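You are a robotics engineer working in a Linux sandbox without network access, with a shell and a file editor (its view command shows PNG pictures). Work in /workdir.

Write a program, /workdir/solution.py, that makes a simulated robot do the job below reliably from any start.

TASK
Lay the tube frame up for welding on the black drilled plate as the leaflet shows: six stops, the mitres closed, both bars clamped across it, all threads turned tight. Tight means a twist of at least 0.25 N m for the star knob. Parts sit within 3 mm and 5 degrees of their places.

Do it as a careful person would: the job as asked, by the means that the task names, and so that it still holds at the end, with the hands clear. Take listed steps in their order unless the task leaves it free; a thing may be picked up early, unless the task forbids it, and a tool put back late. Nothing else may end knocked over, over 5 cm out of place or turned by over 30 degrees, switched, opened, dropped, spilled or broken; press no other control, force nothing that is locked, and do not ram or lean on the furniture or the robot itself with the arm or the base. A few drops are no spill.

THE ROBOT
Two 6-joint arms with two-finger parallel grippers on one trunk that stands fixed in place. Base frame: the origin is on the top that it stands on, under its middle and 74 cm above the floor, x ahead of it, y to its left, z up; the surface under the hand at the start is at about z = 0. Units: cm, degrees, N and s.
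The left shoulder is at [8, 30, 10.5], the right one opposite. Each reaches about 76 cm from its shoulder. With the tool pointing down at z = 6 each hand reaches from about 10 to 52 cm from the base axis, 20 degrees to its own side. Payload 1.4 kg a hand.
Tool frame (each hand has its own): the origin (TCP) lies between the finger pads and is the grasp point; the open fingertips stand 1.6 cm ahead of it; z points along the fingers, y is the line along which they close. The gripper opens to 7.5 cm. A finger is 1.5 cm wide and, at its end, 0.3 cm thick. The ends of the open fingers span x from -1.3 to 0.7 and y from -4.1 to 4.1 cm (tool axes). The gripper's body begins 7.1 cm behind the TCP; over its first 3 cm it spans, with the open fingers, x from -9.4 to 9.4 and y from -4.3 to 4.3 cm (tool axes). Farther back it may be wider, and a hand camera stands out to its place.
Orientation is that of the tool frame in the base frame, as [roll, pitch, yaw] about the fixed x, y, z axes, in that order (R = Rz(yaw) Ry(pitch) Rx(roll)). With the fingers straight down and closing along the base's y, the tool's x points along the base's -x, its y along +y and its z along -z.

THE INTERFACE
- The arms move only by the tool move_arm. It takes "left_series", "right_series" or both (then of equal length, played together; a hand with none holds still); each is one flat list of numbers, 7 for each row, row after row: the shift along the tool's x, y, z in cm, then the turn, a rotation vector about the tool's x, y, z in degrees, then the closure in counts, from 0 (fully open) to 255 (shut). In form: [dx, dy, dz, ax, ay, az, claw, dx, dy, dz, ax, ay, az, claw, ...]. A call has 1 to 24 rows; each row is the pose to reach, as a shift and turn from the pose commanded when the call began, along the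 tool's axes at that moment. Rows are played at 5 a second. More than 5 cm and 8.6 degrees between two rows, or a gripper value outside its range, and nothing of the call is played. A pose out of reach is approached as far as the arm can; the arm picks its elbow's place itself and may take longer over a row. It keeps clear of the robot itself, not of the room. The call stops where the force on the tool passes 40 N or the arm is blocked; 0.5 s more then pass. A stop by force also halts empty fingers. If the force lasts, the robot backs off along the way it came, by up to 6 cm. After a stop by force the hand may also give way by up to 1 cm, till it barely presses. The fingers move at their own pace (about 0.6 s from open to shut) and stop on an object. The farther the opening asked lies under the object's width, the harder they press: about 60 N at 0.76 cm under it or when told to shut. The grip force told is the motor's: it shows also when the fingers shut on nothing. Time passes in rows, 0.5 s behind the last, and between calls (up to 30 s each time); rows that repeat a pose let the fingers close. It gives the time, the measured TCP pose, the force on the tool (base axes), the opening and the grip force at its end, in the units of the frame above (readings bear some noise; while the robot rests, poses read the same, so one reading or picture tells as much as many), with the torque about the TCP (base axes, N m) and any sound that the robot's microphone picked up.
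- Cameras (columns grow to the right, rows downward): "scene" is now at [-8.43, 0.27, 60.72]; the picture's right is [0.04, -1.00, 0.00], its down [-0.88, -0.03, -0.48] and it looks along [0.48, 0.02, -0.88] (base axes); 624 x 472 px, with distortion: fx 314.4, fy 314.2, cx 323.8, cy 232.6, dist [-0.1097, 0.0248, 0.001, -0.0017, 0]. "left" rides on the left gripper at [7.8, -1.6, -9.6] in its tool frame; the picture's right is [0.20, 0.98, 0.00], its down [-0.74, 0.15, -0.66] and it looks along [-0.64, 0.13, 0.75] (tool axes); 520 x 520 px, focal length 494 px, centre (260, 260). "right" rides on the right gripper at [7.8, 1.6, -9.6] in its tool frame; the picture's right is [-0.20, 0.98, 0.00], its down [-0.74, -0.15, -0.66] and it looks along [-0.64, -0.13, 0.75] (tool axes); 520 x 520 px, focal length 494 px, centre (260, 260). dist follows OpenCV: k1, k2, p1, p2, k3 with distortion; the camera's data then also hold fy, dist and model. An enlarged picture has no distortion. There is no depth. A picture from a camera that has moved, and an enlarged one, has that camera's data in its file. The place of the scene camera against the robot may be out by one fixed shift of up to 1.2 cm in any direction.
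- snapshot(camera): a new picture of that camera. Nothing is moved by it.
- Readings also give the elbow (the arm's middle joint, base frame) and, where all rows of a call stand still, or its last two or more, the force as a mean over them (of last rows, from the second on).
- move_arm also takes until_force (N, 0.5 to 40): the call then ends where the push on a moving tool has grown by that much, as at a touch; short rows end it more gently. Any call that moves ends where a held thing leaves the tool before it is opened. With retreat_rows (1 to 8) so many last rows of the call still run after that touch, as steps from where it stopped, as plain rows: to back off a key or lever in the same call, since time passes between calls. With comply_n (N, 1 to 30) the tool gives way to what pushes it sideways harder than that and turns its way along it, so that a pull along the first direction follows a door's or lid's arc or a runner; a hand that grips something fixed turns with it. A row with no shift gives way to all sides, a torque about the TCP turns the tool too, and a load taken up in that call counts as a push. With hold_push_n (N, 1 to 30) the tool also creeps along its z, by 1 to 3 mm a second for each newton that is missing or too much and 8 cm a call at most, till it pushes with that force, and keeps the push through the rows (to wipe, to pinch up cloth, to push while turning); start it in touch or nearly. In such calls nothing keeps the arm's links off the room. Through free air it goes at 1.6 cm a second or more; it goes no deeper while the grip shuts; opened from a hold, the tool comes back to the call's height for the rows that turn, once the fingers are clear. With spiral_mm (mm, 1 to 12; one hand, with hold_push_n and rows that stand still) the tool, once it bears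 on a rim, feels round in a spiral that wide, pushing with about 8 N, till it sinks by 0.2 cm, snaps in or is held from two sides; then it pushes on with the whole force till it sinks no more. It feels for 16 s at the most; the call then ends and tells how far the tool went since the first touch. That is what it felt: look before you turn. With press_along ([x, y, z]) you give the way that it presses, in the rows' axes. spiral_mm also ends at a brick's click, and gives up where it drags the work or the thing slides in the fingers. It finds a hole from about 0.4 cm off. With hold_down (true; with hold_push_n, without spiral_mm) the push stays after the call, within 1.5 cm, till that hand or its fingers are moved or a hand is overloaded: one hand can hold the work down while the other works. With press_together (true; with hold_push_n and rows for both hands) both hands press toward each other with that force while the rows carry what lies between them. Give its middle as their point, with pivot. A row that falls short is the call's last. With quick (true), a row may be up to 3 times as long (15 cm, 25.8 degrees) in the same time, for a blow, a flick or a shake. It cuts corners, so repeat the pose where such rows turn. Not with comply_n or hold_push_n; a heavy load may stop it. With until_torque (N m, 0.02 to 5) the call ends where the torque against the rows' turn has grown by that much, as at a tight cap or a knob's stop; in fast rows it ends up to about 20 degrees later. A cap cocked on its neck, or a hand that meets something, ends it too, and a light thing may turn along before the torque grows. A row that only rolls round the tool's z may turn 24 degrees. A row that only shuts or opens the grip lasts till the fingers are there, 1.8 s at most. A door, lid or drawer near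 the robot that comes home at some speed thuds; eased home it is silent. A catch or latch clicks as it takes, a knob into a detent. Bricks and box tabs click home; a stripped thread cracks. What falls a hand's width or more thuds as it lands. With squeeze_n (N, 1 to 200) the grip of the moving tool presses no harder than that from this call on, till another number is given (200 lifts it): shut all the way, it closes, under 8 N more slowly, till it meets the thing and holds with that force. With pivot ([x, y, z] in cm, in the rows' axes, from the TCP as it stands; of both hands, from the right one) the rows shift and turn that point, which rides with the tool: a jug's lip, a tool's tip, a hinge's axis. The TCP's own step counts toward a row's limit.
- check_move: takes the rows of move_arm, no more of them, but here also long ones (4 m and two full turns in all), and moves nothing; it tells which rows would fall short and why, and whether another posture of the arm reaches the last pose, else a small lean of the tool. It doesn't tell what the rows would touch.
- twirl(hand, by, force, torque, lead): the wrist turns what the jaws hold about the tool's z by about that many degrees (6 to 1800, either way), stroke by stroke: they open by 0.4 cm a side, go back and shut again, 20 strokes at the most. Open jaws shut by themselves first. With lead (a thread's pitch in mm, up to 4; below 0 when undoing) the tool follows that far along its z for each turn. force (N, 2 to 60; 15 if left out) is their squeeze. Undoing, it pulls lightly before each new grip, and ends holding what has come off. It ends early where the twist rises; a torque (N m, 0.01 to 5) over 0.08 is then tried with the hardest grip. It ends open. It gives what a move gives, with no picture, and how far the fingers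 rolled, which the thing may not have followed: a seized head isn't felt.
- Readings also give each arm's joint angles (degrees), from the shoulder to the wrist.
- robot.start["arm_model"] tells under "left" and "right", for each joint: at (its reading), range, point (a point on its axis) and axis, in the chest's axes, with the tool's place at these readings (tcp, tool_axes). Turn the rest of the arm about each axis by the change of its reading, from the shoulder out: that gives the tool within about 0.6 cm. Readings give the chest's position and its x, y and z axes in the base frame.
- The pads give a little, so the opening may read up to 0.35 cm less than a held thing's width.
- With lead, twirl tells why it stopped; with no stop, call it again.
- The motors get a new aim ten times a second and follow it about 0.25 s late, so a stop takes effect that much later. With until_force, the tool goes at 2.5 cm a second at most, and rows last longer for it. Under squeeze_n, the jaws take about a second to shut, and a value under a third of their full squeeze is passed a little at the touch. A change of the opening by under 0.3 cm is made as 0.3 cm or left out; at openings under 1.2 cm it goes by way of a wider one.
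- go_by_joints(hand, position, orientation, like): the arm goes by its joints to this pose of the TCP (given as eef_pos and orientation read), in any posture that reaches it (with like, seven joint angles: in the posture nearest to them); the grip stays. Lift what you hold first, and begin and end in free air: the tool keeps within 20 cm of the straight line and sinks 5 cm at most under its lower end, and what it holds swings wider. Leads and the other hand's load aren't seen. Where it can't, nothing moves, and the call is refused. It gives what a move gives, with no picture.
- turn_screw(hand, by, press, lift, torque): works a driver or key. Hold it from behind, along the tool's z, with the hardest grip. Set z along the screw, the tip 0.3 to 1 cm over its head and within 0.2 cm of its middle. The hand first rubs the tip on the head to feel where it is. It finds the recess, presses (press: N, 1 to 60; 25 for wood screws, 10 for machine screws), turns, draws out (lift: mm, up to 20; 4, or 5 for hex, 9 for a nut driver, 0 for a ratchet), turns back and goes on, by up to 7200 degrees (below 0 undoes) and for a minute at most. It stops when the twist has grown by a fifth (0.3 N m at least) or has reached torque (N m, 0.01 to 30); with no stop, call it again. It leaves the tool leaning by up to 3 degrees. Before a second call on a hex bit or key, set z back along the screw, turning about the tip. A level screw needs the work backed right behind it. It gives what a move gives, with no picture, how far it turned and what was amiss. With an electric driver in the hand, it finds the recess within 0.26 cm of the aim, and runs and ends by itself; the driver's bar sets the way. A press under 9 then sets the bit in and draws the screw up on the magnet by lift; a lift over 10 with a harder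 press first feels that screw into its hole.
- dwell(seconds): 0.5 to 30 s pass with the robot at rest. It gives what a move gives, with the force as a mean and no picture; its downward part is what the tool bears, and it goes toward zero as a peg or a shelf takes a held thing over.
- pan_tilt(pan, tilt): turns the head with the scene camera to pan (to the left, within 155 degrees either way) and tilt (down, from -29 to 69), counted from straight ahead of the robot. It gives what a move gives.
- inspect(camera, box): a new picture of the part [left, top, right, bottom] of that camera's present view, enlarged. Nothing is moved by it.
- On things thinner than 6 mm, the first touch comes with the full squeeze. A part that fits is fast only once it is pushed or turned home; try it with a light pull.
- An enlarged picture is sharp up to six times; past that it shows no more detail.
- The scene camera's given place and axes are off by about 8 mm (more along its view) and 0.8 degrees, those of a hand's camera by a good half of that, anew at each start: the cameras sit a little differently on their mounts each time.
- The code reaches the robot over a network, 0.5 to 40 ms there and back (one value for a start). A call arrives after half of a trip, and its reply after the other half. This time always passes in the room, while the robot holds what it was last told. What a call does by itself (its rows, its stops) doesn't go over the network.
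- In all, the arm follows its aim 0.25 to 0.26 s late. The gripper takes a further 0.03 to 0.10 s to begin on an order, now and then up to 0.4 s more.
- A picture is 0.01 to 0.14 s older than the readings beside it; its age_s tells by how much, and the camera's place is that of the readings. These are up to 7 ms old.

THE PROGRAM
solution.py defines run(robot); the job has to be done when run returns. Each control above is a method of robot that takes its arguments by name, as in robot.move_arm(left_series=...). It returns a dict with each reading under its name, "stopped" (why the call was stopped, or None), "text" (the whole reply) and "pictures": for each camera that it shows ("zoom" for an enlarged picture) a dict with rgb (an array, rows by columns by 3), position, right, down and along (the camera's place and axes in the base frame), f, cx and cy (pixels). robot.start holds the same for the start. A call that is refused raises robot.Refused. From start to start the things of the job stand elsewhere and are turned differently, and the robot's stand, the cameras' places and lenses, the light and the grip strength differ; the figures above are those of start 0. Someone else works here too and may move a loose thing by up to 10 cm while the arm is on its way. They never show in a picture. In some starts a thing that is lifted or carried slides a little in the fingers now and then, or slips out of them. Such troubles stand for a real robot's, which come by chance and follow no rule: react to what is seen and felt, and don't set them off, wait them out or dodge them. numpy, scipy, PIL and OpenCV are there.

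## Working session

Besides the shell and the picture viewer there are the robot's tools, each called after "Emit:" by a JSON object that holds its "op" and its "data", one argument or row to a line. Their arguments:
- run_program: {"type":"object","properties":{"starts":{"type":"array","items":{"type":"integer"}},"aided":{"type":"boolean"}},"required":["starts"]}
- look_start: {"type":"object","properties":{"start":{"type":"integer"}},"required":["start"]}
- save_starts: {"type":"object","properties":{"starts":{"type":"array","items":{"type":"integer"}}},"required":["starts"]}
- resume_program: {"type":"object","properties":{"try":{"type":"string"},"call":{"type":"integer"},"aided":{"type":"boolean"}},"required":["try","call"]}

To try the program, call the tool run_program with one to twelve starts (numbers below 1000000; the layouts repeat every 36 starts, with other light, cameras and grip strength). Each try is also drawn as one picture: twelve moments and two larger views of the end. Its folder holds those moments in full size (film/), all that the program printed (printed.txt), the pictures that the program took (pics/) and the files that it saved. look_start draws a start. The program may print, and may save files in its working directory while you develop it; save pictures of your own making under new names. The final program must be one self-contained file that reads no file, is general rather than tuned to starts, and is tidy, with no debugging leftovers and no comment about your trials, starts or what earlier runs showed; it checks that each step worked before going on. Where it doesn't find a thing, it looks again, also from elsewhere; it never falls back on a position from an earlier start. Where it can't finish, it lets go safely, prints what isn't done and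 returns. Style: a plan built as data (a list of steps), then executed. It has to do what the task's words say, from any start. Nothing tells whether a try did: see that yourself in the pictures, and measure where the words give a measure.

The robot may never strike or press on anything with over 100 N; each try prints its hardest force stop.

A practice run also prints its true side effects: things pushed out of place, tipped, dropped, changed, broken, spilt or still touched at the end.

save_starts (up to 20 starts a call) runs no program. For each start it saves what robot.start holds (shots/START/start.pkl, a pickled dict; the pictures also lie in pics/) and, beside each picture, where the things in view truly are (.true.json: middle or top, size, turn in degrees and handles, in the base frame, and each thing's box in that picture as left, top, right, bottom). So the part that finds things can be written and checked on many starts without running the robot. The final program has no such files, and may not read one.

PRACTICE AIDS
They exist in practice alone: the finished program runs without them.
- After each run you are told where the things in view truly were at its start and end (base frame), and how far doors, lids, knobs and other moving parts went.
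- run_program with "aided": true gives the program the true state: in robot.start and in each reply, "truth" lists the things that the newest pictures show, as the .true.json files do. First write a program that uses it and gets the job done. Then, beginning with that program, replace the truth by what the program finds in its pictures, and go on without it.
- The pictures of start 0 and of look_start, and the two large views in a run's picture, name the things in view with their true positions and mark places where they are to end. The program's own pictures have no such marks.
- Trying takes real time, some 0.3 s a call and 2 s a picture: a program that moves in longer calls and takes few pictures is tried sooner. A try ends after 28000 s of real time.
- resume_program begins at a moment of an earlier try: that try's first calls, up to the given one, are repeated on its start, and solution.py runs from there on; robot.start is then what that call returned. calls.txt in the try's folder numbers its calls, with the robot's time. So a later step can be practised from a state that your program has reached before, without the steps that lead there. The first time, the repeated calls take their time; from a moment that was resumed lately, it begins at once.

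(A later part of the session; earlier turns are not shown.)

Emit:
{"op": "run_program", "data": {
  "starts": [3,12,17,28,31,16,19,22,11],
  "aided": true
}}

```text
start 3: the program ran to its end; ended at 1624 s after 949 calls; force stops 0; side effects: none; picture: runs/041_start3/film.png
truly, at the start (base frame, cm): stop pin middle [15.4, -18.9, 2.7], turned 11.0 degrees; stop pin middle [30.6, -48.3, 2.7], turned -16.0 degrees; stop pin middle [18.4, -9.8, 2.7], turned -12.0 degrees; stop pin middle [26.2, -28.6, 2.7], turned -148.0 degrees; stop pin middle [48.5, -41.1, 2.7], turned -135.0 degrees; stop pin middle [14.6, -32.6, 1.2], turned 92.0 degrees; long mitred tube middle [37.0, 14.5, 1.3], turned -3.0 degrees; long mitred tube middle [32.9, 19.8, 1.3], turned -3.0 degrees; short mitred tube middle [38.1, 27.2, 1.3], turned 6.0 degrees; short mitred tube middle [32.3, 37.2, 1.3], turned 162.0 degrees; orange clamp bar middle [42.6, -58.5, 0.7], turned 94.0 degrees; orange clamp bar middle [16.8, -47.1, 0.7], turned -143.0 degrees; star knob middle [28.0, -61.1, 1.5], turned -27.0 degrees; star knob middle [37.1, -46.8, 1.5], turned -131.0 degrees
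truly, at the end (base frame, cm): stop pin middle [34.5, 6.0, 5.0], turned -3.0 degrees; stop pin middle [24.5, 1.0, 5.0], turned -11.0 degrees; stop pin middle [34.5, -24.0, 5.0], turned -78.0 degrees; stop pin middle [44.5, -19.0, 5.0], turned 62.0 degrees; stop pin middle [24.5, -19.0, 5.0], turned -56.0 degrees; stop pin middle [44.5, 1.0, 5.0], turned 146.0 degrees; long mitred tube middle [42.1, -8.9, 5.8], turned 90.0 degrees; long mitred tube middle [26.9, -8.9, 5.8], turned -90.0 degrees; short mitred tube middle [34.5, -21.2, 5.8], turned 0.0 degrees; short mitred tube middle [34.5, 3.3, 5.8], turned 180.0 degrees; orange clamp bar middle [34.5, -3.9, 7.7], turned 90.0 degrees; orange clamp bar middle [34.4, -14.0, 7.7], turned -90.0 degrees; star knob middle [34.5, -14.0, 9.9], turned -146.0 degrees; star knob middle [34.5, -4.0, 9.9], turned 106.0 degrees
While trying to set the six stops: the right hand would meet the robot at the stop pin
While trying to set the six stops: no free way for the left arm
TRUE pins 6 | lo -0.10,-0.15 z5.8 y0.0 | lo 0.10,-0.15 z5.8 y0.0 | sh 0.00,0.25 z5.8 y0.0 | sh -0.00,0.15 z5.8 y0.0 | cl -0.10,0.00 z7.7 y0.0 | cl 0.00,0.10 z7.7 y0.0 | st 0.00,0.00 z9.9 | st 0.00,0.00 z9.9
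2519s cpu 219 [('insp', 173, 215, 0), ('go_b', 5, 16, 0), ('move', 610, 1727, 5117), ('snap', 138, 148, 0), ('chec', 23, 5, 69)]

start 12: the program ran to its end; ended at 175 s after 45 calls; force stops 0; side effects: none; picture: runs/041_start12/film.png
truly, at the start (base frame, cm): stop pin middle [50.5, -58.3, 2.7], turned -119.0 degrees; stop pin middle [43.3, -50.8, 2.7], turned 139.0 degrees; stop pin middle [8.1, -47.9, 2.7], turned -23.0 degrees; stop pin middle [20.9, -70.0, 2.7], turned -69.0 degrees; stop pin middle [25.2, -47.9, 2.7], turned 80.0 degrees; long mitred tube middle [37.2, -6.1, 1.3], turned -7.0 degrees; long mitred tube middle [37.9, 0.2, 1.3], turned 1.0 degrees; short mitred tube middle [43.6, 8.2, 1.3], turned 21.0 degrees; short mitred tube middle [25.0, 18.5, 1.3], turned -63.0 degrees; orange clamp bar middle [31.5, -65.0, 0.7], turned -89.0 degrees; orange clamp bar middle [34.2, -70.5, 0.7], turned -85.0 degrees; star knob middle [49.1, -17.4, 1.5], turned -90.0 degrees; star knob middle [56.7, -61.3, 1.5], turned -110.0 degrees; yellow spatter cup middle [30.5, 67.5, 1.7], turned -82.0 degrees
truly, at the end (base frame, cm): stop pin middle [50.5, -58.3, 2.7], turned -119.0 degrees; stop pin middle [43.3, -50.8, 2.7], turned 139.0 degrees; stop pin middle [8.1, -47.9, 2.7], turned -23.0 degrees; stop pin middle [20.9, -70.0, 2.7], turned -69.0 degrees; stop pin middle [25.2, -47.9, 2.7], turned 80.0 degrees; long mitred tube middle [37.2, -6.1, 1.3], turned -7.0 degrees; long mitred tube middle [37.9, 0.2, 1.3], turned 1.0 degrees; short mitred tube middle [43.6, 8.2, 1.3], turned 21.0 degrees; short mitred tube middle [25.0, 18.5, 1.3], turned -63.0 degrees; orange clamp bar middle [31.5, -65.0, 0.7], turned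 -89.0 degrees; orange clamp bar middle [34.2, -70.5, 0.7], turned -85.0 degrees; star knob middle [49.1, -17.4, 1.5], turned -90.0 degrees; star knob middle [56.7, -61.3, 1.5], turned -110.0 degrees; yellow spatter cup middle [30.5, 67.5, 1.7], turned -82.0 degrees
While trying to look over the bench: no free way for the left arm
While trying to look over the bench: no free way for the left arm
While trying to look over the bench: no free way for the left arm
While trying to look over the bench: no free way for the left arm
While trying to look over the bench: no free way for the left arm
While trying to look over the bench: no free way for the left arm
While trying to look over the bench: no free way for the left arm
While trying to look over the bench: no free way for the left arm
While trying to look over the bench: no free way for the left arm
While trying to look over the bench: no free way for the left arm
While trying to look over the bench: no free way for the left arm
While trying to look over the bench: no free way for the left arm
While letting go: no free way for the left arm
While letting go: no free way for the left arm
While letting go: no free way for the left arm
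Not done: look over the bench.
Not done: learn the left arm's errors.
Not done: learn the right arm's errors.
Not done: find what the head does not see.
Not done: set the six stops.
Not done: lay the long tubes.
Not done: true up the long tubes.
Not done: lay the short tubes.
Not done: close the mitres.
Not done: check the frame.
Not done: lay the bars across.
Not done: square the bars.
Not done: start the star knobs.
Not done: tighten the star knobs.
Not done: check the work.
532s cpu 147 [('insp', 12, 18, 0), ('go_b', 2, 20, 0), ('move', 30, 89, 66), ('snap', 1, 6, 0)]

start 17: the program ran to its end; ended at 3021 s after 1542 calls; force stops 0; side effects: none; picture: runs/041_start17/film.png
truly, at the start (base frame, cm): stop pin middle [42.9, -38.1, 1.2], turned -84.0 degrees; stop pin middle [15.4, -8.7, 2.7], turned 60.0 degrees; stop pin middle [18.3, -21.5, 2.7], turned 23.0 degrees; stop pin middle [31.7, -38.7, 2.7], turned -106.0 degrees; stop pin middle [48.3, -34.8, 2.7], turned -155.0 degrees; stop pin middle [44.4, -45.4, 2.7], turned -119.0 degrees; long mitred tube middle [30.0, 3.9, 1.3], turned -171.0 degrees; long mitred tube middle [37.2, 11.9, 1.3], turned 3.0 degrees; short mitred tube middle [35.1, 18.8, 1.3], turned 5.0 degrees; short mitred tube middle [42.0, 30.5, 1.3], turned -4.0 degrees; orange clamp bar middle [5.4, -44.5, 0.7], turned -96.0 degrees; orange clamp bar middle [11.8, -60.9, 0.7], turned -152.0 degrees; star knob middle [25.6, -38.5, 1.5], turned -107.0 degrees; frame leaflet middle [64.3, -23.8, 13.3], turned -96.0 degrees
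truly, at the end (base frame, cm): stop pin middle [44.5, -9.0, 5.0], turned 166.0 degrees; stop pin middle [34.5, -34.0, 5.0], turned -5.0 degrees; stop pin middle [34.5, -4.0, 5.0], turned -21.0 degrees; stop pin middle [44.5, -29.0, 5.0], turned 89.0 degrees; stop pin middle [24.5, -9.0, 5.0], turned -142.0 degrees; stop pin middle [24.5, -29.0, 5.0], turned -54.0 degrees; long mitred tube middle [26.9, -18.9, 5.8], turned -90.0 degrees; long mitred tube middle [42.1, -18.9, 5.8], turned 90.0 degrees; short mitred tube middle [34.5, -31.2, 5.8], turned 0.0 degrees; short mitred tube middle [34.5, -6.6, 5.8], turned 180.0 degrees; orange clamp bar middle [34.4, -24.1, 7.7], turned -90.0 degrees; orange clamp bar middle [34.4, -13.9, 7.7], turned -90.0 degrees; star knob middle [25.6, -38.5, 1.5], turned -107.0 degrees; star knob middle [34.5, -24.0, 10.7], turned 85.0 degrees
While trying to lay the short tubes: a short tube is not where it was
While trying to start the star knobs: no star knob is found that can be brought to its place
While trying to start the star knobs: no star knob is found that can be brought to its place
While trying to start the star knobs: no star knob is found that can be brought to its place
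While trying to start the star knobs: no star knob is found that can be brought to its place
While trying to start the star knobs: no star knob is found that can be brought to its place
While trying to start the star knobs: no star knob is found that can be brought to its place
While trying to start the star knobs: no star knob is found that can be brought to its place
While trying to start the star knobs: no star knob is found that can be brought to its place
While trying to start the star knobs: no star knob is found that can be brought to its place
While trying to start the star knobs: no star knob is found that can be brought to its place
While trying to start the star knobs: no star knob is found that can be brought to its place
Not done: start the star knobs.
Not done: tighten the star knobs.
Not done: check the work.
TRUE pins 6 | lo -0.10,-0.15 z5.8 y0.0 | lo 0.10,-0.15 z5.8 y0.0 | sh 0.00,0.25 z5.8 y0.0 | sh -0.00,0.05 z5.8 y0.0 | cl -0.10,-0.10 z7.7 y0.0 | cl -0.10,0.10 z7.7 y0.0 | st 0.00,0.00 z10.7 | st 0.00,-10.00 z10.7!!
3873s cpu 328 [('insp', 383, 444, 0), ('go_b', 2, 14, 0), ('move', 853, 2639, 10952), ('snap', 286, 310, 0), ('chec', 18, 4, 54)]

start 28: the program ran to its end; ended at 1464 s after 842 calls; force stops 0; side effects: none; picture: runs/041_start28/film.png
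truly, at the start (base frame, cm): stop pin middle [27.1, -23.9, 2.7], turned 158.0 degrees; stop pin middle [35.0, -42.7, 1.2], turned 5.0 degrees; stop pin middle [41.7, -29.9, 2.7], turned -26.0 degrees; stop pin middle [19.6, -9.0, 2.7], turned -141.0 degrees; stop pin middle [51.1, -10.5, 2.7], turned 57.0 degrees; long mitred tube middle [37.2, 20.0, 1.3], turned 172.0 degrees; long mitred tube middle [42.5, 30.0, 1.3], turned 17.0 degrees; short mitred tube middle [17.9, 8.1, 1.3], turned -87.0 degrees; short mitred tube middle [44.3, 48.5, 1.3], turned -170.0 degrees; orange clamp bar middle [21.0, -55.2, 0.7], turned -180.0 degrees; star knob middle [51.0, -34.2, 1.5], turned -49.0 degrees; star knob middle [8.2, -7.6, 1.5], turned -65.0 degrees; frame leaflet middle [65.8, -11.3, 13.3], turned -91.0 degrees
truly, at the end (base frame, cm): stop pin middle [34.5, -19.0, 5.0], turned -9.0 degrees; stop pin middle [24.5, 6.0, 5.0], turned 84.0 degrees; stop pin middle [24.5, -14.0, 5.0], turned 34.0 degrees; stop pin middle [34.5, 11.0, 5.0], turned -96.0 degrees; stop pin middle [44.5, -14.0, 5.0], turned 131.0 degrees; stop pin middle [44.5, 6.0, 5.0], turned 69.0 degrees; long mitred tube middle [42.1, -4.0, 5.8], turned 90.0 degrees; long mitred tube middle [26.9, -4.0, 5.8], turned -90.0 degrees; short mitred tube middle [34.4, -16.3, 5.8], turned 1.0 degrees; short mitred tube middle [34.5, 8.3, 5.8], turned 180.0 degrees; orange clamp bar middle [34.6, -9.0, 7.7], turned -90.0 degrees; orange clamp bar middle [34.4, 1.1, 7.7], turned -89.0 degrees; star knob middle [34.5, -9.0, 9.9], turned 177.0 degrees; star knob middle [34.5, 1.0, 9.9], turned 65.0 degrees
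TRUE pins 6 | lo -0.00,-0.15 z5.8 y0.0 | lo 0.00,-0.15 z5.8 y0.0 | sh -0.10,0.15 z5.8 y1.0 | sh -0.00,0.15 z5.8 y0.0 | cl 0.10,0.00 z7.7 y0.0 | cl -0.10,0.10 z7.7 y1.0 | st 0.00,0.00 z9.9 | st 0.00,0.00 z9.9
2222s cpu 124 [('insp', 118, 153, 0), ('go_b', 6, 18, 0), ('move', 578, 1613, 4936), ('snap', 122, 134, 0), ('chec', 18, 4, 54)]

start 31: the program ran to its end; ended at 1530 s after 880 calls; force stops 0; side effects: none; picture: runs/041_start31/film.png
truly, at the start (base frame, cm): stop pin middle [50.4, -32.8, 2.7], turned 164.0 degrees; stop pin middle [25.5, -46.0, 2.7], turned -69.0 degrees; stop pin middle [14.4, -12.3, 2.7], turned -106.0 degrees; stop pin middle [51.0, -10.5, 2.7], turned 80.0 degrees; stop pin middle [59.5, -38.4, 2.7], turned 116.0 degrees; stop pin middle [44.5, -43.5, 2.7], turned -150.0 degrees; long mitred tube middle [28.5, 19.5, 1.3], turned -173.0 degrees; long mitred tube middle [42.8, 28.7, 1.3], turned -9.0 degrees; short mitred tube middle [38.5, 37.4, 1.3], turned -6.0 degrees; short mitred tube middle [19.3, 49.0, 1.3], turned -35.0 degrees; orange clamp bar middle [17.3, -35.4, 0.7], turned 20.0 degrees; orange clamp bar middle [37.6, -50.8, 0.7], turned -16.0 degrees; star knob middle [46.5, -26.5, 1.5], turned -142.0 degrees; star knob middle [42.3, -34.7, 1.5], turned 126.0 degrees; frame leaflet middle [66.3, -6.8, 13.3], turned -93.0 degrees
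truly, at the end (base frame, cm): stop pin middle [34.5, -19.0, 5.0], turned 30.0 degrees; stop pin middle [24.5, 6.0, 5.0], turned -10.0 degrees; stop pin middle [44.5, 6.0, 5.0], turned -105.0 degrees; stop pin middle [44.5, -14.0, 5.0], turned 169.0 degrees; stop pin middle [34.5, 11.0, 5.0], turned 145.0 degrees; stop pin middle [24.5, -14.0, 5.0], turned -81.0 degrees; long mitred tube middle [42.1, -4.0, 5.8], turned 90.0 degrees; long mitred tube middle [26.9, -4.0, 5.8], turned -90.0 degrees; short mitred tube middle [34.5, -16.3, 5.8], turned 0.0 degrees; short mitred tube middle [34.4, 8.4, 5.8], turned -180.0 degrees; orange clamp bar middle [34.6, -9.0, 7.7], turned 90.0 degrees; orange clamp bar middle [34.6, 0.9, 7.7], turned 90.0 degrees; star knob middle [34.5, -9.0, 9.9], turned 62.0 degrees; star knob middle [34.5, 1.0, 9.9], turned -140.0 degrees
While trying to lay the long tubes: a long tube is not where it was
While trying to lay the long tubes: the left arm was stopped: stopped in row 6 (left hand): the held thing left the tool; the commanded pose is now the measured one
TRUE pins 6 | lo -0.00,-0.15 z5.8 y0.0 | lo 0.00,-0.15 z5.8 y0.0 | sh 0.00,0.15 z5.8 y0.0 | sh 0.10,0.05 z5.8 y0.0 | cl 0.10,0.00 z7.7 y0.0 | cl 0.10,-0.10 z7.7 y0.0 | st 0.00,0.00 z9.9 | st 0.00,0.00 z9.9
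2270s cpu 151 [('insp', 146, 177, 0), ('go_b', 7, 17, 0), ('move', 576, 1620, 5020), ('snap', 130, 146, 0), ('chec', 21, 5, 63)]

start 16: the program ran to its end; ended at 1327 s after 781 calls; force stops 0; side effects: none; picture: runs/041_start16/film.png
truly, at the start (base frame, cm): stop pin middle [46.6, -48.2, 2.7], turned -77.0 degrees; stop pin middle [13.6, -33.0, 2.7], turned 53.0 degrees; stop pin middle [65.6, -37.4, 2.7], turned -11.0 degrees; stop pin middle [26.9, -28.0, 2.7], turned 165.0 degrees; stop pin middle [50.0, -24.5, 2.7], turned -173.0 degrees; stop pin middle [18.2, -6.2, 2.7], turned -172.0 degrees; long mitred tube middle [40.4, 16.1, 1.3], turned 2.0 degrees; long mitred tube middle [31.2, 21.0, 1.3], turned 1.0 degrees; short mitred tube middle [39.7, 26.9, 1.3], turned -5.0 degrees; short mitred tube middle [42.9, 38.1, 1.3], turned 138.0 degrees; orange clamp bar middle [17.5, -43.7, 0.7], turned 83.0 degrees; orange clamp bar middle [35.6, -61.5, 0.7], turned -169.0 degrees; star knob middle [15.4, -18.4, 1.5], turned 75.0 degrees; star knob middle [42.8, -30.7, 1.5], turned 92.0 degrees
truly, at the end (base frame, cm): stop pin middle [24.5, -19.0, 5.0], turned 15.0 degrees; stop pin middle [44.5, 1.0, 5.0], turned 26.0 degrees; stop pin middle [24.5, 1.0, 5.0], turned -38.0 degrees; stop pin middle [34.5, -24.0, 5.0], turned -26.0 degrees; stop pin middle [44.5, -19.0, 5.0], turned -99.0 degrees; stop pin middle [34.5, 6.0, 5.0], turned -98.0 degrees; long mitred tube middle [42.1, -8.9, 5.8], turned 90.0 degrees; long mitred tube middle [26.9, -8.9, 5.8], turned -90.0 degrees; short mitred tube middle [34.5, -21.3, 5.8], turned 0.0 degrees; short mitred tube middle [34.5, 3.4, 5.8], turned -180.0 degrees; orange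 clamp bar middle [34.5, -14.0, 7.7], turned 90.0 degrees; orange clamp bar middle [34.4, -3.9, 7.7], turned -90.0 degrees; star knob middle [34.5, -14.0, 9.9], turned 71.0 degrees; star knob middle [34.5, -4.0, 9.9], turned -93.0 degrees
TRUE pins 6 | lo -0.10,-0.15 z5.8 y0.0 | lo 0.10,-0.15 z5.8 y0.0 | sh 0.00,0.15 z5.8 y0.0 | sh -0.00,0.05 z5.8 y0.0 | cl 0.00,0.00 z7.7 y0.0 | cl -0.10,0.10 z7.7 y0.0 | st 0.00,0.00 z9.9 | st 0.00,0.00 z9.9
2035s cpu 142 [('insp', 100, 127, 0), ('go_b', 9, 21, 0), ('move', 545, 1452, 4300), ('snap', 110, 124, 0), ('chec', 17, 3, 51)]

start 19: the program ran to its end; ended at 91 s after 75 calls; force stops 0; side effects: none; picture: runs/041_start19/film.png
truly, at the start (base frame, cm): stop pin middle [58.6, -45.2, 2.7], turned 126.0 degrees; stop pin middle [14.1, -20.1, 2.7], turned 83.0 degrees; stop pin middle [16.4, -25.0, 2.7], turned 61.0 degrees; stop pin middle [63.6, -33.3, 2.7], turned 97.0 degrees; stop pin middle [15.3, -29.9, 2.7], turned -140.0 degrees; stop pin middle [55.2, -29.1, 2.7], turned 58.0 degrees; long mitred tube middle [11.5, -1.1, 1.3], turned -80.0 degrees; long mitred tube middle [37.0, 20.2, 1.3], turned -167.0 degrees; short mitred tube middle [37.0, 27.6, 1.3], turned 2.0 degrees; short mitred tube middle [46.3, 41.1, 1.3], turned -172.0 degrees; orange clamp bar middle [39.4, -48.8, 0.7], turned -96.0 degrees; orange clamp bar middle [16.3, -45.4, 0.7], turned -157.0 degrees; star knob middle [52.9, -36.0, 1.5], turned 95.0 degrees; star knob middle [25.9, -61.7, 1.5], turned 115.0 degrees; frame leaflet middle [64.9, 1.6, 13.3], turned -91.0 degrees
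truly, at the end (base frame, cm): stop pin middle [58.6, -45.2, 2.7], turned 126.0 degrees; stop pin middle [14.1, -20.1, 2.7], turned 83.0 degrees; stop pin middle [16.4, -25.0, 2.7], turned 61.0 degrees; stop pin middle [63.6, -33.3, 2.7], turned 97.0 degrees; stop pin middle [15.3, -29.9, 2.7], turned -140.0 degrees; stop pin middle [55.2, -29.1, 2.7], turned 58.0 degrees; long mitred tube middle [11.5, -1.1, 1.3], turned -80.0 degrees; long mitred tube middle [37.0, 20.2, 1.3], turned -167.0 degrees; short mitred tube middle [37.0, 27.6, 1.3], turned 2.0 degrees; short mitred tube middle [46.3, 41.1, 1.3], turned -172.0 degrees; orange clamp bar middle [39.4, -48.8, 0.7], turned -96.0 degrees; orange clamp bar middle [16.3, -45.4, 0.7], turned -157.0 degrees; star knob middle [52.9, -36.0, 1.5], turned 95.0 degrees; star knob middle [25.9, -61.7, 1.5], turned 115.0 degrees
and): the arm was blocked; the commanded pose is now the measured one
While trying to look over the bench: the right arm was stopped: stopped in row 2 (right hand): the arm was blocked; the commanded pose is now the measured one
While trying to look over the bench: the right arm was stopped: stopped in row 2 (right hand): the arm was blocked; the commanded pose is now the measured one
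While trying to look over the bench: the right arm was stopped: stopped in row 2 (right hand): the arm was blocked; the commanded pose is now the measured one
While trying to look over the bench: the right arm was stopped: stopped in row 2 (right hand): the arm was blocked; the commanded pose is now the measured one
While trying to look over the bench: the right arm was stopped: stopped in row 2 (right hand): the arm was blocked; the commanded pose is now the measured one
While trying to look over the bench: the right arm was stopped: stopped in row 2 (right hand): the arm was blocked; the commanded pose is now the measured one
While trying to look over the bench: the right arm was stopped: stopped in row 2 (right hand): the arm was blocked; the commanded pose is now the measured one
While trying to look over the bench: the right arm was stopped: stopped in row 2 (right hand): the arm was blocked; the commanded pose is now the measured one
While trying to look over the bench: the right arm was stopped: stopped in row 2 (right hand): the arm was blocked; the commanded pose is now the measured one
While letting go: the right arm was stopped: stopped in row 2 (right hand): the arm was blocked; the commanded pose is now the measured one
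While letting go: the right arm was stopped: stopped in row 2 (right hand): the arm was blocked; the commanded pose is now the measured one
While letting go: the right arm was stopped: stopped in row 2 (right hand): the arm was blocked; the commanded pose is now the measured one
Not done: look over the bench.
Not done: learn the left arm's errors.
Not done: learn the right arm's errors.
Not done: find what the head does not see.
Not done: set the six stops.
Not done: lay the long tubes.
Not done: true up the long tubes.
Not done: lay the short tubes.
Not done: close the mitres.
Not done: check the frame.
Not done: lay the bars across.
Not done: square the bars.
Not done: start the star knobs.
Not done: tighten the star knobs.
Not done: check the work.
179s cpu 22 [('insp', 12, 17, 0), ('go_b', 30, 35, 0), ('move', 32, 39, 126), ('snap', 1, 1, 0)]

start 22: the program ran to its end; ended at 158 s after 45 calls; force stops 0; side effects: none; picture: runs/041_start22/film.png
truly, at the start (base frame, cm): stop pin middle [48.9, -27.6, 2.7], turned 15.0 degrees; stop pin middle [16.1, -31.9, 2.7], turned 1.0 degrees; stop pin middle [5.7, -59.7, 2.7], turned -60.0 degrees; stop pin middle [20.8, -66.2, 2.7], turned -70.0 degrees; stop pin middle [45.3, -74.1, 2.7], turned 0.0 degrees; stop pin middle [27.0, -48.6, 2.7], turned -91.0 degrees; long mitred tube middle [20.0, -7.1, 1.3], turned 14.0 degrees; long mitred tube middle [35.0, 2.0, 1.3], turned 6.0 degrees; short mitred tube middle [44.4, 10.0, 1.3], turned 178.0 degrees; short mitred tube middle [38.4, 23.8, 1.3], turned -4.0 degrees; orange clamp bar middle [13.5, -55.0, 0.7], turned 16.0 degrees; orange clamp bar middle [29.2, -71.2, 0.7], turned -89.0 degrees; star knob middle [43.7, -51.4, 1.5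], turned -109.0 degrees
truly, at the end (base frame, cm): stop pin middle [48.9, -27.6, 2.7], turned 15.0 degrees; stop pin middle [16.1, -31.9, 2.7], turned 1.0 degrees; stop pin middle [5.7, -59.7, 2.7], turned -60.0 degrees; stop pin middle [20.8, -66.2, 2.7], turned -70.0 degrees; stop pin middle [45.3, -74.1, 2.7], turned 0.0 degrees; stop pin middle [27.0, -48.6, 2.7], turned -91.0 degrees; long mitred tube middle [20.0, -7.1, 1.3], turned 14.0 degrees; long mitred tube middle [35.0, 2.0, 1.3], turned 6.0 degrees; short mitred tube middle [44.4, 10.0, 1.3], turned 178.0 degrees; short mitred tube middle [38.4, 23.8, 1.3], turned -4.0 degrees; orange clamp bar middle [13.5, -55.0, 0.7], turned 16.0 degrees; orange clamp bar middle [29.2, -71.2, 0.7], turned -89.0 degrees; star knob middle [43.7, -51.4, 1.5], turned -109.0 degrees; star knob middle [26.4, -81.0, 1.5], turned 56.0 degrees
While trying to look over the bench: no free way for the left arm
While trying to look over the bench: no free way for the left arm
While trying to look over the bench: no free way for the left arm
While trying to look over the bench: no free way for the left arm
While trying to look over the bench: no free way for the left arm
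While trying to look over the bench: no free way for the left arm
While trying to look over the bench: no free way for the left arm
While trying to look over the bench: no free way for the left arm
While trying to look over the bench: no free way for the left arm
While trying to look over the bench: no free way for the left arm
While trying to look over the bench: no free way for the left arm
While trying to look over the bench: no free way for the left arm
While letting go: no free way for the left arm
While letting go: no free way for the left arm
While letting go: no free way for the left arm
Not done: look over the bench.
Not done: learn the left arm's errors.
Not done: learn the right arm's errors.
Not done: find what the head does not see.
Not done: set the six stops.
Not done: lay the long tubes.
Not done: true up the long tubes.
Not done: lay the short tubes.
Not done: close the mitres.
Not done: check the frame.
Not done: lay the bars across.
Not done: square the bars.
Not done: start the star knobs.
Not done: tighten the star knobs.
Not done: check the work.
495s cpu 128 [('insp', 12, 18, 0), ('go_b', 2, 17, 0), ('move', 30, 87, 66), ('snap', 1, 5, 0)]

start 11: the program ran to its end; ended at 153 s after 45 calls; force stops 0; side effects: none; picture: runs/041_start11/film.png
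truly, at the start (base frame, cm): stop pin middle [18.0, -64.3, 2.7], turned -110.0 degrees; stop pin middle [11.3, -55.2, 2.7], turned 20.0 degrees; stop pin middle [43.7, -61.3, 2.7], turned -95.0 degrees; stop pin middle [6.9, -45.4, 2.7], turned 149.0 degrees; stop pin middle [20.6, -40.8, 2.7], turned -30.0 degrees; long mitred tube middle [23.5, -8.4, 1.3], turned -170.0 degrees; long mitred tube middle [45.6, 1.2, 1.3], turned 5.0 degrees; short mitred tube middle [22.8, 3.7, 1.3], turned -39.0 degrees; short mitred tube middle [40.6, 15.3, 1.3], turned 155.0 degrees; orange clamp bar middle [31.5, -65.3, 0.7], turned -71.0 degrees; orange clamp bar middle [21.4, -77.6, 0.7], turned 115.0 degrees; star knob middle [39.5, -51.9, 1.5], turned -34.0 degrees; star knob middle [55.6, -61.1, 1.5], turned -117.0 degrees
truly, at the end (base frame, cm): stop pin middle [18.0, -64.3, 2.7], turned -110.0 degrees; stop pin middle [11.3, -55.2, 2.7], turned 20.0 degrees; stop pin middle [43.7, -61.3, 2.7], turned -95.0 degrees; stop pin middle [6.9, -45.4, 2.7], turned 149.0 degrees; stop pin middle [20.6, -40.8, 2.7], turned -30.0 degrees; long mitred tube middle [23.5, -8.4, 1.3], turned -170.0 degrees; long mitred tube middle [45.6, 1.2, 1.3], turned 5.0 degrees; short mitred tube middle [22.8, 3.7, 1.3], turned -39.0 degrees; short mitred tube middle [40.6, 15.3, 1.3], turned 155.0 degrees; orange clamp bar middle [31.5, -65.3, 0.7], turned -71.0 degrees; orange clamp bar middle [21.4, -77.6, 0.7], turned 115.0 degrees; star knob middle [39.5, -51.9, 1.5], turned -34.0 degrees; star knob middle [55.6, -61.1, 1.5], turned -117.0 degrees
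While trying to look over the bench: no free way for the left arm
While trying to look over the bench: no free way for the left arm
While trying to look over the bench: no free way for the left arm
While trying to look over the bench: no free way for the left arm
While trying to look over the bench: no free way for the left arm
While trying to look over the bench: no free way for the left arm
While trying to look over the bench: no free way for the left arm
While trying to look over the bench: no free way for the left arm
While trying to look over the bench: no free way for the left arm
While trying to look over the bench: no free way for the left arm
While trying to look over the bench: no free way for the left arm
While trying to look over the bench: no free way for the left arm
While letting go: no free way for the left arm
While letting go: no free way for the left arm
While letting go: no free way for the left arm
Not done: look over the bench.
Not done: learn the left arm's errors.
Not done: learn the right arm's errors.
Not done: find what the head does not see.
Not done: set the six stops.
Not done: lay the long tubes.
Not done: true up the long tubes.
Not done: lay the short tubes.
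Not done: close the mitres.
Not done: check the frame.
Not done: lay the bars across.
Not done: square the bars.
Not done: start the star knobs.
Not done: tighten the star knobs.
Not done: check the work.
474s cpu 123 [('insp', 12, 19, 0), ('go_b', 2, 19, 0), ('move', 30, 77, 66), ('snap', 1, 6, 0)]
```

```bash
cd /workdir/dev; cat /tmp/ps0.txt /tmp/ps1.txt | sort -n; head -c 2500 ../runs/041_start19/trace.txt; echo; head -8 ../runs/041_start19/calls.txt | cut -c1-300; grep -n "carry\|stock\|SETBACK\|search" ../runs/041_start17/trace.txt | cut -c1-260 | tail -60 | head -40
```

```text
0: | st r8 r8 r8 r9 l9 l9 | lo l10 l15 | sh l12 l12 | cl r11 r11 | st r8 r*20 l10 38s
2: | st r8 r8 r9 l10 l11 r11 | lo l9 l*22 l10 | sh l12 l17 | cl r10 r11 | st r8 r*16 l8 37s
3: | st r8 r8 r8 l9 r9 STUCK[(15.0, -33.0, 90)] | lo l11 r15 | sh l12 l*21 r12 | cl r9 r10 | st r8 r9 33s
4: | st r8 r8 l9 r9 r10 r13 | lo l10 l11 | sh l12 l14 | cl r9 r10 | st r8 l9 26s
5: | st r8 r8 r8 r9 r10 r15 | lo l10 l16 | sh l*21 l12 l*23 r12 | cl r9 r17 | st r8 r9 33s
6: | st r8 r8 l8 r9 l9 r10 | lo l9 l*23 l10 | sh l16 l*22 l12 | cl r10 r13 | st r8 r*16 l8 36s
7: | st l8 r8 r9 l9 l10 r13(s50,y0,t0) | lo l10 l11 | sh l12 l12 | cl r9 r12 | st l11 r*15 l8 29s
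8: | st r8 r8 l8 l9 r9 r9 | lo l9 l*22 l11 | sh l12 l*24 r14 | cl r9 r10 | st r8 r*17 l8 36s
9: | st r8 r8 l8 r9 r10 r11 | lo l11 l15 | sh l*21 l12 l*21 r12 | cl r9 r9 | st r8 r*17 r9 38s
10: | st r8 l8 l8 l8 r9 r9 | lo l9 l10 | sh l12 l12 | cl r12 r13 | st l8 r*16 l8 39s
11: | st r8 r8 r9 r9 r12 r13(s11,y-12,t0) | lo r11 r15 | sh r12 l*20 r12 | cl r9 r10 | st r9 r*16 r8 247s
12: | st r8 r8 r8 r8 r9 r9 | lo r11 r11 | sh r13 r13 | cl r9 r9 | st r*17 r8 r*25 r8 145s
13: | st r8 r8 r8 r9 r9 r12 | lo r10 r22 | sh l*20 r12 l*21 r12 | cl r9 r10 | st r8 r*17 r8 101s
14: | st r8 r8 l8 r9 l9 r12 | lo l11 l*26 r10 | sh l12 l14 | cl r11 r9 | st r8 l12 159s
15: | st l8 l8 l8 l9 l9 l10 | lo l9 l9 | sh l12 l13 | cl l10 r*18 l9 | st r*15 l8 r*16 l8 180s
16: | st r8 l8 r9 r9 r15(s50,y0,t0) r21 | lo l11 l*20 r10 | sh l12 l*21 r12 | cl r9 r13 | st r8 r9 194s
17: | st r8 r8 r9 r9 l10 r*37(s31,y-0,t90) l15(s52,y-0,t0) | lo r10 r10 | sh l*21 r12 l*21 r12 | cl r9 r13 | st r9 r10 50s
18: | st r8 r8 l9 r9 r10 l*46(s40,y0,t90) l25(s50,y-0,t0) | lo l10 l10 | sh l12 l*22 r13 | cl r10 r11 | st r8 r*16 l9 73s
19: | st r9 r10 r10 l11 l14 r17(s4,y-12,t0) | lo l12 l*19 r10 | sh l12 l*21 r12 | cl r9 r10 | st r8 r9 80s
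20: | st r8 r8 l8 r9 l11 l13 | lo l9 l*19 l10 | sh l12 l*28 r14 | cl r9 r13 | st r8 r11 73s
21: | st r8 r8 r8 r9 l9 r10 | lo r11 r11 | sh l13 l*21 r12 | cl r9 r10 | st r8 r9 31s
22: | st r8 r8 r8 r9 r11 r22 | lo r10 r10 | sh r14 l*20 r12 | cl r9 r9 | st r8 r*16 r8 43s
23: | st l8 r9 r9 r10 r12 l18(s4,y-12,t0) | lo l10 l11 | sh l12 l12 | cl l16 r17 | st l9 r*16 l8 65s
24: | st l8 r8 l8 l9 r10 r*52(s38,y0,t90) r29(s50,y-0,t0) | lo l9 l10 | sh l12 l12 | cl r13 r*22 l10 | st l10 l23 43s
25: | st r8 r9 r12 l12 r17 r24 | lo r10 r12 | sh r12 r13 | cl r9 r9 | st r8 r*16 r8 43s
26: | st r8 l8 l8 r9 r9 l14 | lo l10 l11 | sh l12 l*21 l12 | cl r10 r11 | st r*15 l8 r*15 l8 57s
27: | st r8 r8 r8 r8 r13 r16(s8,y12,t0) | lo r10 l11 | sh l*21 r12 l*21 r12 | cl r9 r11 | st r8 r11 63s
28: | st r8 r9 l9 r9 r10 r14(s52,y0,t0) | lo l9 l11 | sh l12 r*23 r12 | cl r9 r16 | st r11 r12 30s
29: | st r8 r8 r9 r9 r12 r15 | lo l10 l*22 r11 | sh l12 l*23 r12 | cl r9 r9 | st r8 r9 22s
30: | st l8 l8 r8 r10 l10 r*36(s58,y0,t90) r15(s52,y0,t0) | lo l9 l10 | sh l12 l13 | cl r11 r11 | st r*15 l8 r*16 l8 63s
31: | st r8 l8 r8 r8 r10 r19 | lo l10 l12 | sh l12 l*23 r12 | cl r9 r13 | st r8 r9 27s
32: | st r8 r8 l9 l9 l10 r14 | lo l9 l17 | sh l12 l17 | cl r9 r10 | st r8 r*17 l8 26s
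33: | st r8 r8 r9 r9 l9 l10 | lo l9 l*19 l10 | sh l12 l*24 r14 | cl r9 r10 | st r8 l8 26s
34: | st r8 r8 r9 r9 r9 r10 | lo r10 r11 | sh r12 l*21 r12 | cl r9 r13 | st r9 r*16 r8 19s
35: | st r8 r8 l8 l8 l9 l11 | lo l10 l11 | sh l12 l12 | cl r11 r11 | st r*15 l8 r*15 l8 38s
[12] stock [('clamp ', 39.7, -50.4, 0.7, 0, 0.99), ('blue b', 30.5, -36.9, 1.4, 0, 0.8), ('star k', 53.4, -37.8, 1.5, 0, 0.99), ('short ', 38.3, 26.0, 1.2, 0, 0.92), ('stop p', 14.8, -21.3, 2.7, 0, 0.87), ('stop p', 59.0, -47.1, 2.7, 0, 0.85), ('stop p', 17.0, -26.3, 2.7, 0, 0.83), ('stop p', 15.8, -31.2, 2.7, 0, 0.82), ('stop p', 64.1, -35.3, 2.7, 0, 0.74), ('long t', 12.4, -2.4, 1.2, 0, 0.73), ('stop p', 55.7, -30.9, 2.7, 0, 0.73), ('long t', 38.1, 18.6, 1.2, 0, 0.71)] {'short tube': 1, 'clamp bar': 1, 'star knob': 1}
[12] pano 1
[12] truth [('stop p', 58.6, -45.2, 2.7, 126.0, 0), ('stop p', 14.1, -20.1, 2.7, 83.0, 0), ('stop p', 16.4, -25.0, 2.7, 61.0, 0), ('stop p', 63.6, -33.3, 2.7, 97.0, 0), ('stop p', 15.3, -29.9, 2.7, -140.0, 0), ('stop p', 55.2, -29.1, 2.7, 58.0, 0), ('long m', 11.5, -1.1, 1.3, -80.0, 0), ('long m', 37.0, 20.2, 1.3, -167.0, 0), ('short ', 37.0, 27.6, 1.3, 2.0, 0), ('short ', 46.3, 41.1, 1.3, -172.0, 0), ('orange', 39.4, -48.8, 0.7, -96.0, 0), ('orange', 16.3, -45.4, 0.7, -157.0, 0), ('star k', 52.9, -36.0, 1.5, 95.0, 0), ('star k', 25.9, -61.7, 1.5, 115.0, 0)]
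[12] STEP 0 look over the bench 0.00 0.00
[18] TEXT move_arm ['stops so far: 1', 'stopped in row 24 (right hand): the arm was blocked; the commanded pose is now the measured one']
[18] SETBACK the right arm was stopped: stopped in row 24 (right hand): the arm was blocked; the commanded pose is now the measured one
[19] TEXT go_by_joints ['stops so far: 1']
[20] TEXT move_arm ['stops so far: 1']
[21] TEXT go_by_joints ['stops so far: 1']
[22] TEXT move_arm ['stops so far: 2', 'stopped in row 2 (right hand): the arm was blocked; the commanded pose is now the measured one']
[22] SETBACK the right arm was stopped: stopped in row 2 (right hand): the arm was blocked; the commanded pose is now the measured one
[23] TEXT go_by_joints ['stops so far: 2']
[24] TEXT move_arm ['stops so far: 2']
[25] TEXT go_by_joints ['stops so far: 2']
[26] TEXT move_arm ['stops so far: 3', 'stopped in row 2 (right hand): the arm was blocked; the commanded pose is now the measured one']
[26] SETBACK the right arm was stopped: stopped in row 2 (right hand): the arm was blocked; the commanded pose is now the measured one
[27] TEXT go_by_joints ['stops so far: 3']
[28] TEXT move_arm ['stops so far: 3']
[29] TEXT go_by_joints ['stops so far: 3']
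[30] TEXT move_arm ['stops so far: 4', 'stopped in row 2 (right hand): the arm was blocked; the commanded pose is now the measured one']
[30] SETBACK the right ar
1 0.1 s inspect
2 0.1 s inspect
3 0.2 s inspect
4 0.2 s inspect
5 0.2 s inspect
6 0.2 s inspect
7 0.3 s inspect
8 0.3 s inspect
600:[1246] search right [-22.16 -57.49   0.  ] {'star knob': 1}
601:[1248] search right [ 32.03 -35.23   0.  ] {'star knob': 1}
602:[1251] search right [-32.59 -30.8    0.  ] {'star knob': 1}
603:[1251] SETBACK no star knob is found that can be brought to its place
617:[1282] stock [('blue b', 30.1, -46.4, 1.4, 0, 0.78), ('star k', 4.3, -27.0, 1.5, 0, 0.65)] {}
622:[1282] SETBACK no star knob is found that can be brought to its place
636:[1311] stock [('blue b', 30.1, -46.4, 1.4, 0, 0.78)] {'star knob': 1}
641:[1316] search left [12.97  1.53  0.  ] {'star knob': 1}
642:[1318] search left [-22.05 -35.59   0.  ] {'star knob': 1}
643:[1325] search right [  5.99 -29.5    0.  ] {'star knob': 1}
644:[1329] search right [-20.93  56.32   0.  ] {'star knob': 1}
645:[1332] search right [-37.52 -71.57   0.  ] {'star knob': 1}
646:[1335] search right [-6.53 13.7   0.  ] {'star knob': 1}
647:[1338] search right [ 45.75 -45.46   0.  ] {'star knob': 1}
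648:[1340] search right [28.71 58.37  0.  ] {'star knob': 1}
649:[1347] search left [-19.35 -14.39   0.  ] {'star knob': 1}
650:[1349] search left [ 11.45 -15.39   0.  ] {'star knob': 1}
651:[1351] search left [-28.64  14.36   0.  ] {'star knob': 1}
652:[1358] search right [ -0.25 -56.25   0.  ] {'star knob': 1}
653:[1361] search right [-34.94  44.32   0.  ] {'star knob': 1}
654:[1363] search right [38.71 25.38  0.  ] {'star knob': 1}
655:[1365] search right [ 8.5  54.43  0.  ] {'star knob': 1}
656:[1368] search right [ -0.15 -17.1    0.  ] {'star knob': 1}
657:[1368] SETBACK no star knob is found that can be brought to its place
671:[1400] stock [('blue b', 30.2, -46.4, 1.4, 0, 0.78)] {'star knob': 1}
676:[1405] search left [18.11  3.36  0.  ] {'star knob': 1}
677:[1407] search left [-19.38  -9.94  -0.  ] {'star knob': 1}
678:[1413] search right [-37.53 -42.06   0.  ] {'star knob': 1}
679:[1416] search right [ 10.31 -17.32   0.  ] {'star knob': 1}
680:[1419] search right [-35.43  56.98   0.  ] {'star knob': 1}
681:[1422] search right [ 14.02 -24.31   0.  ] {'star knob': 1}
682:[1424] search right [-11.37  27.1    0.  ] {'star knob': 1}
683:[1426] search right [34.2  42.24  0.  ] {'star knob': 1}
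684:[1429] search right [  5.17 -54.37   0.  ] {'star knob': 1}
685:[1432] search right [-49.41  57.38   0.  ] {'star knob': 1}
686:[1435] search right [ 12.83 -21.36   0.  ] {'star knob': 1}
687:[1442] search left [-44.99 -11.81   0.  ] {'star knob': 1}
688:[1444] search left [9.47 8.84 0.  ] {'star knob': 1}
689:[1446] search left [-28.72  15.28   0.  ] {'star knob': 1}
690:[1453] search right [ 38.48 -55.86   0.  ] {'star knob': 1}
```

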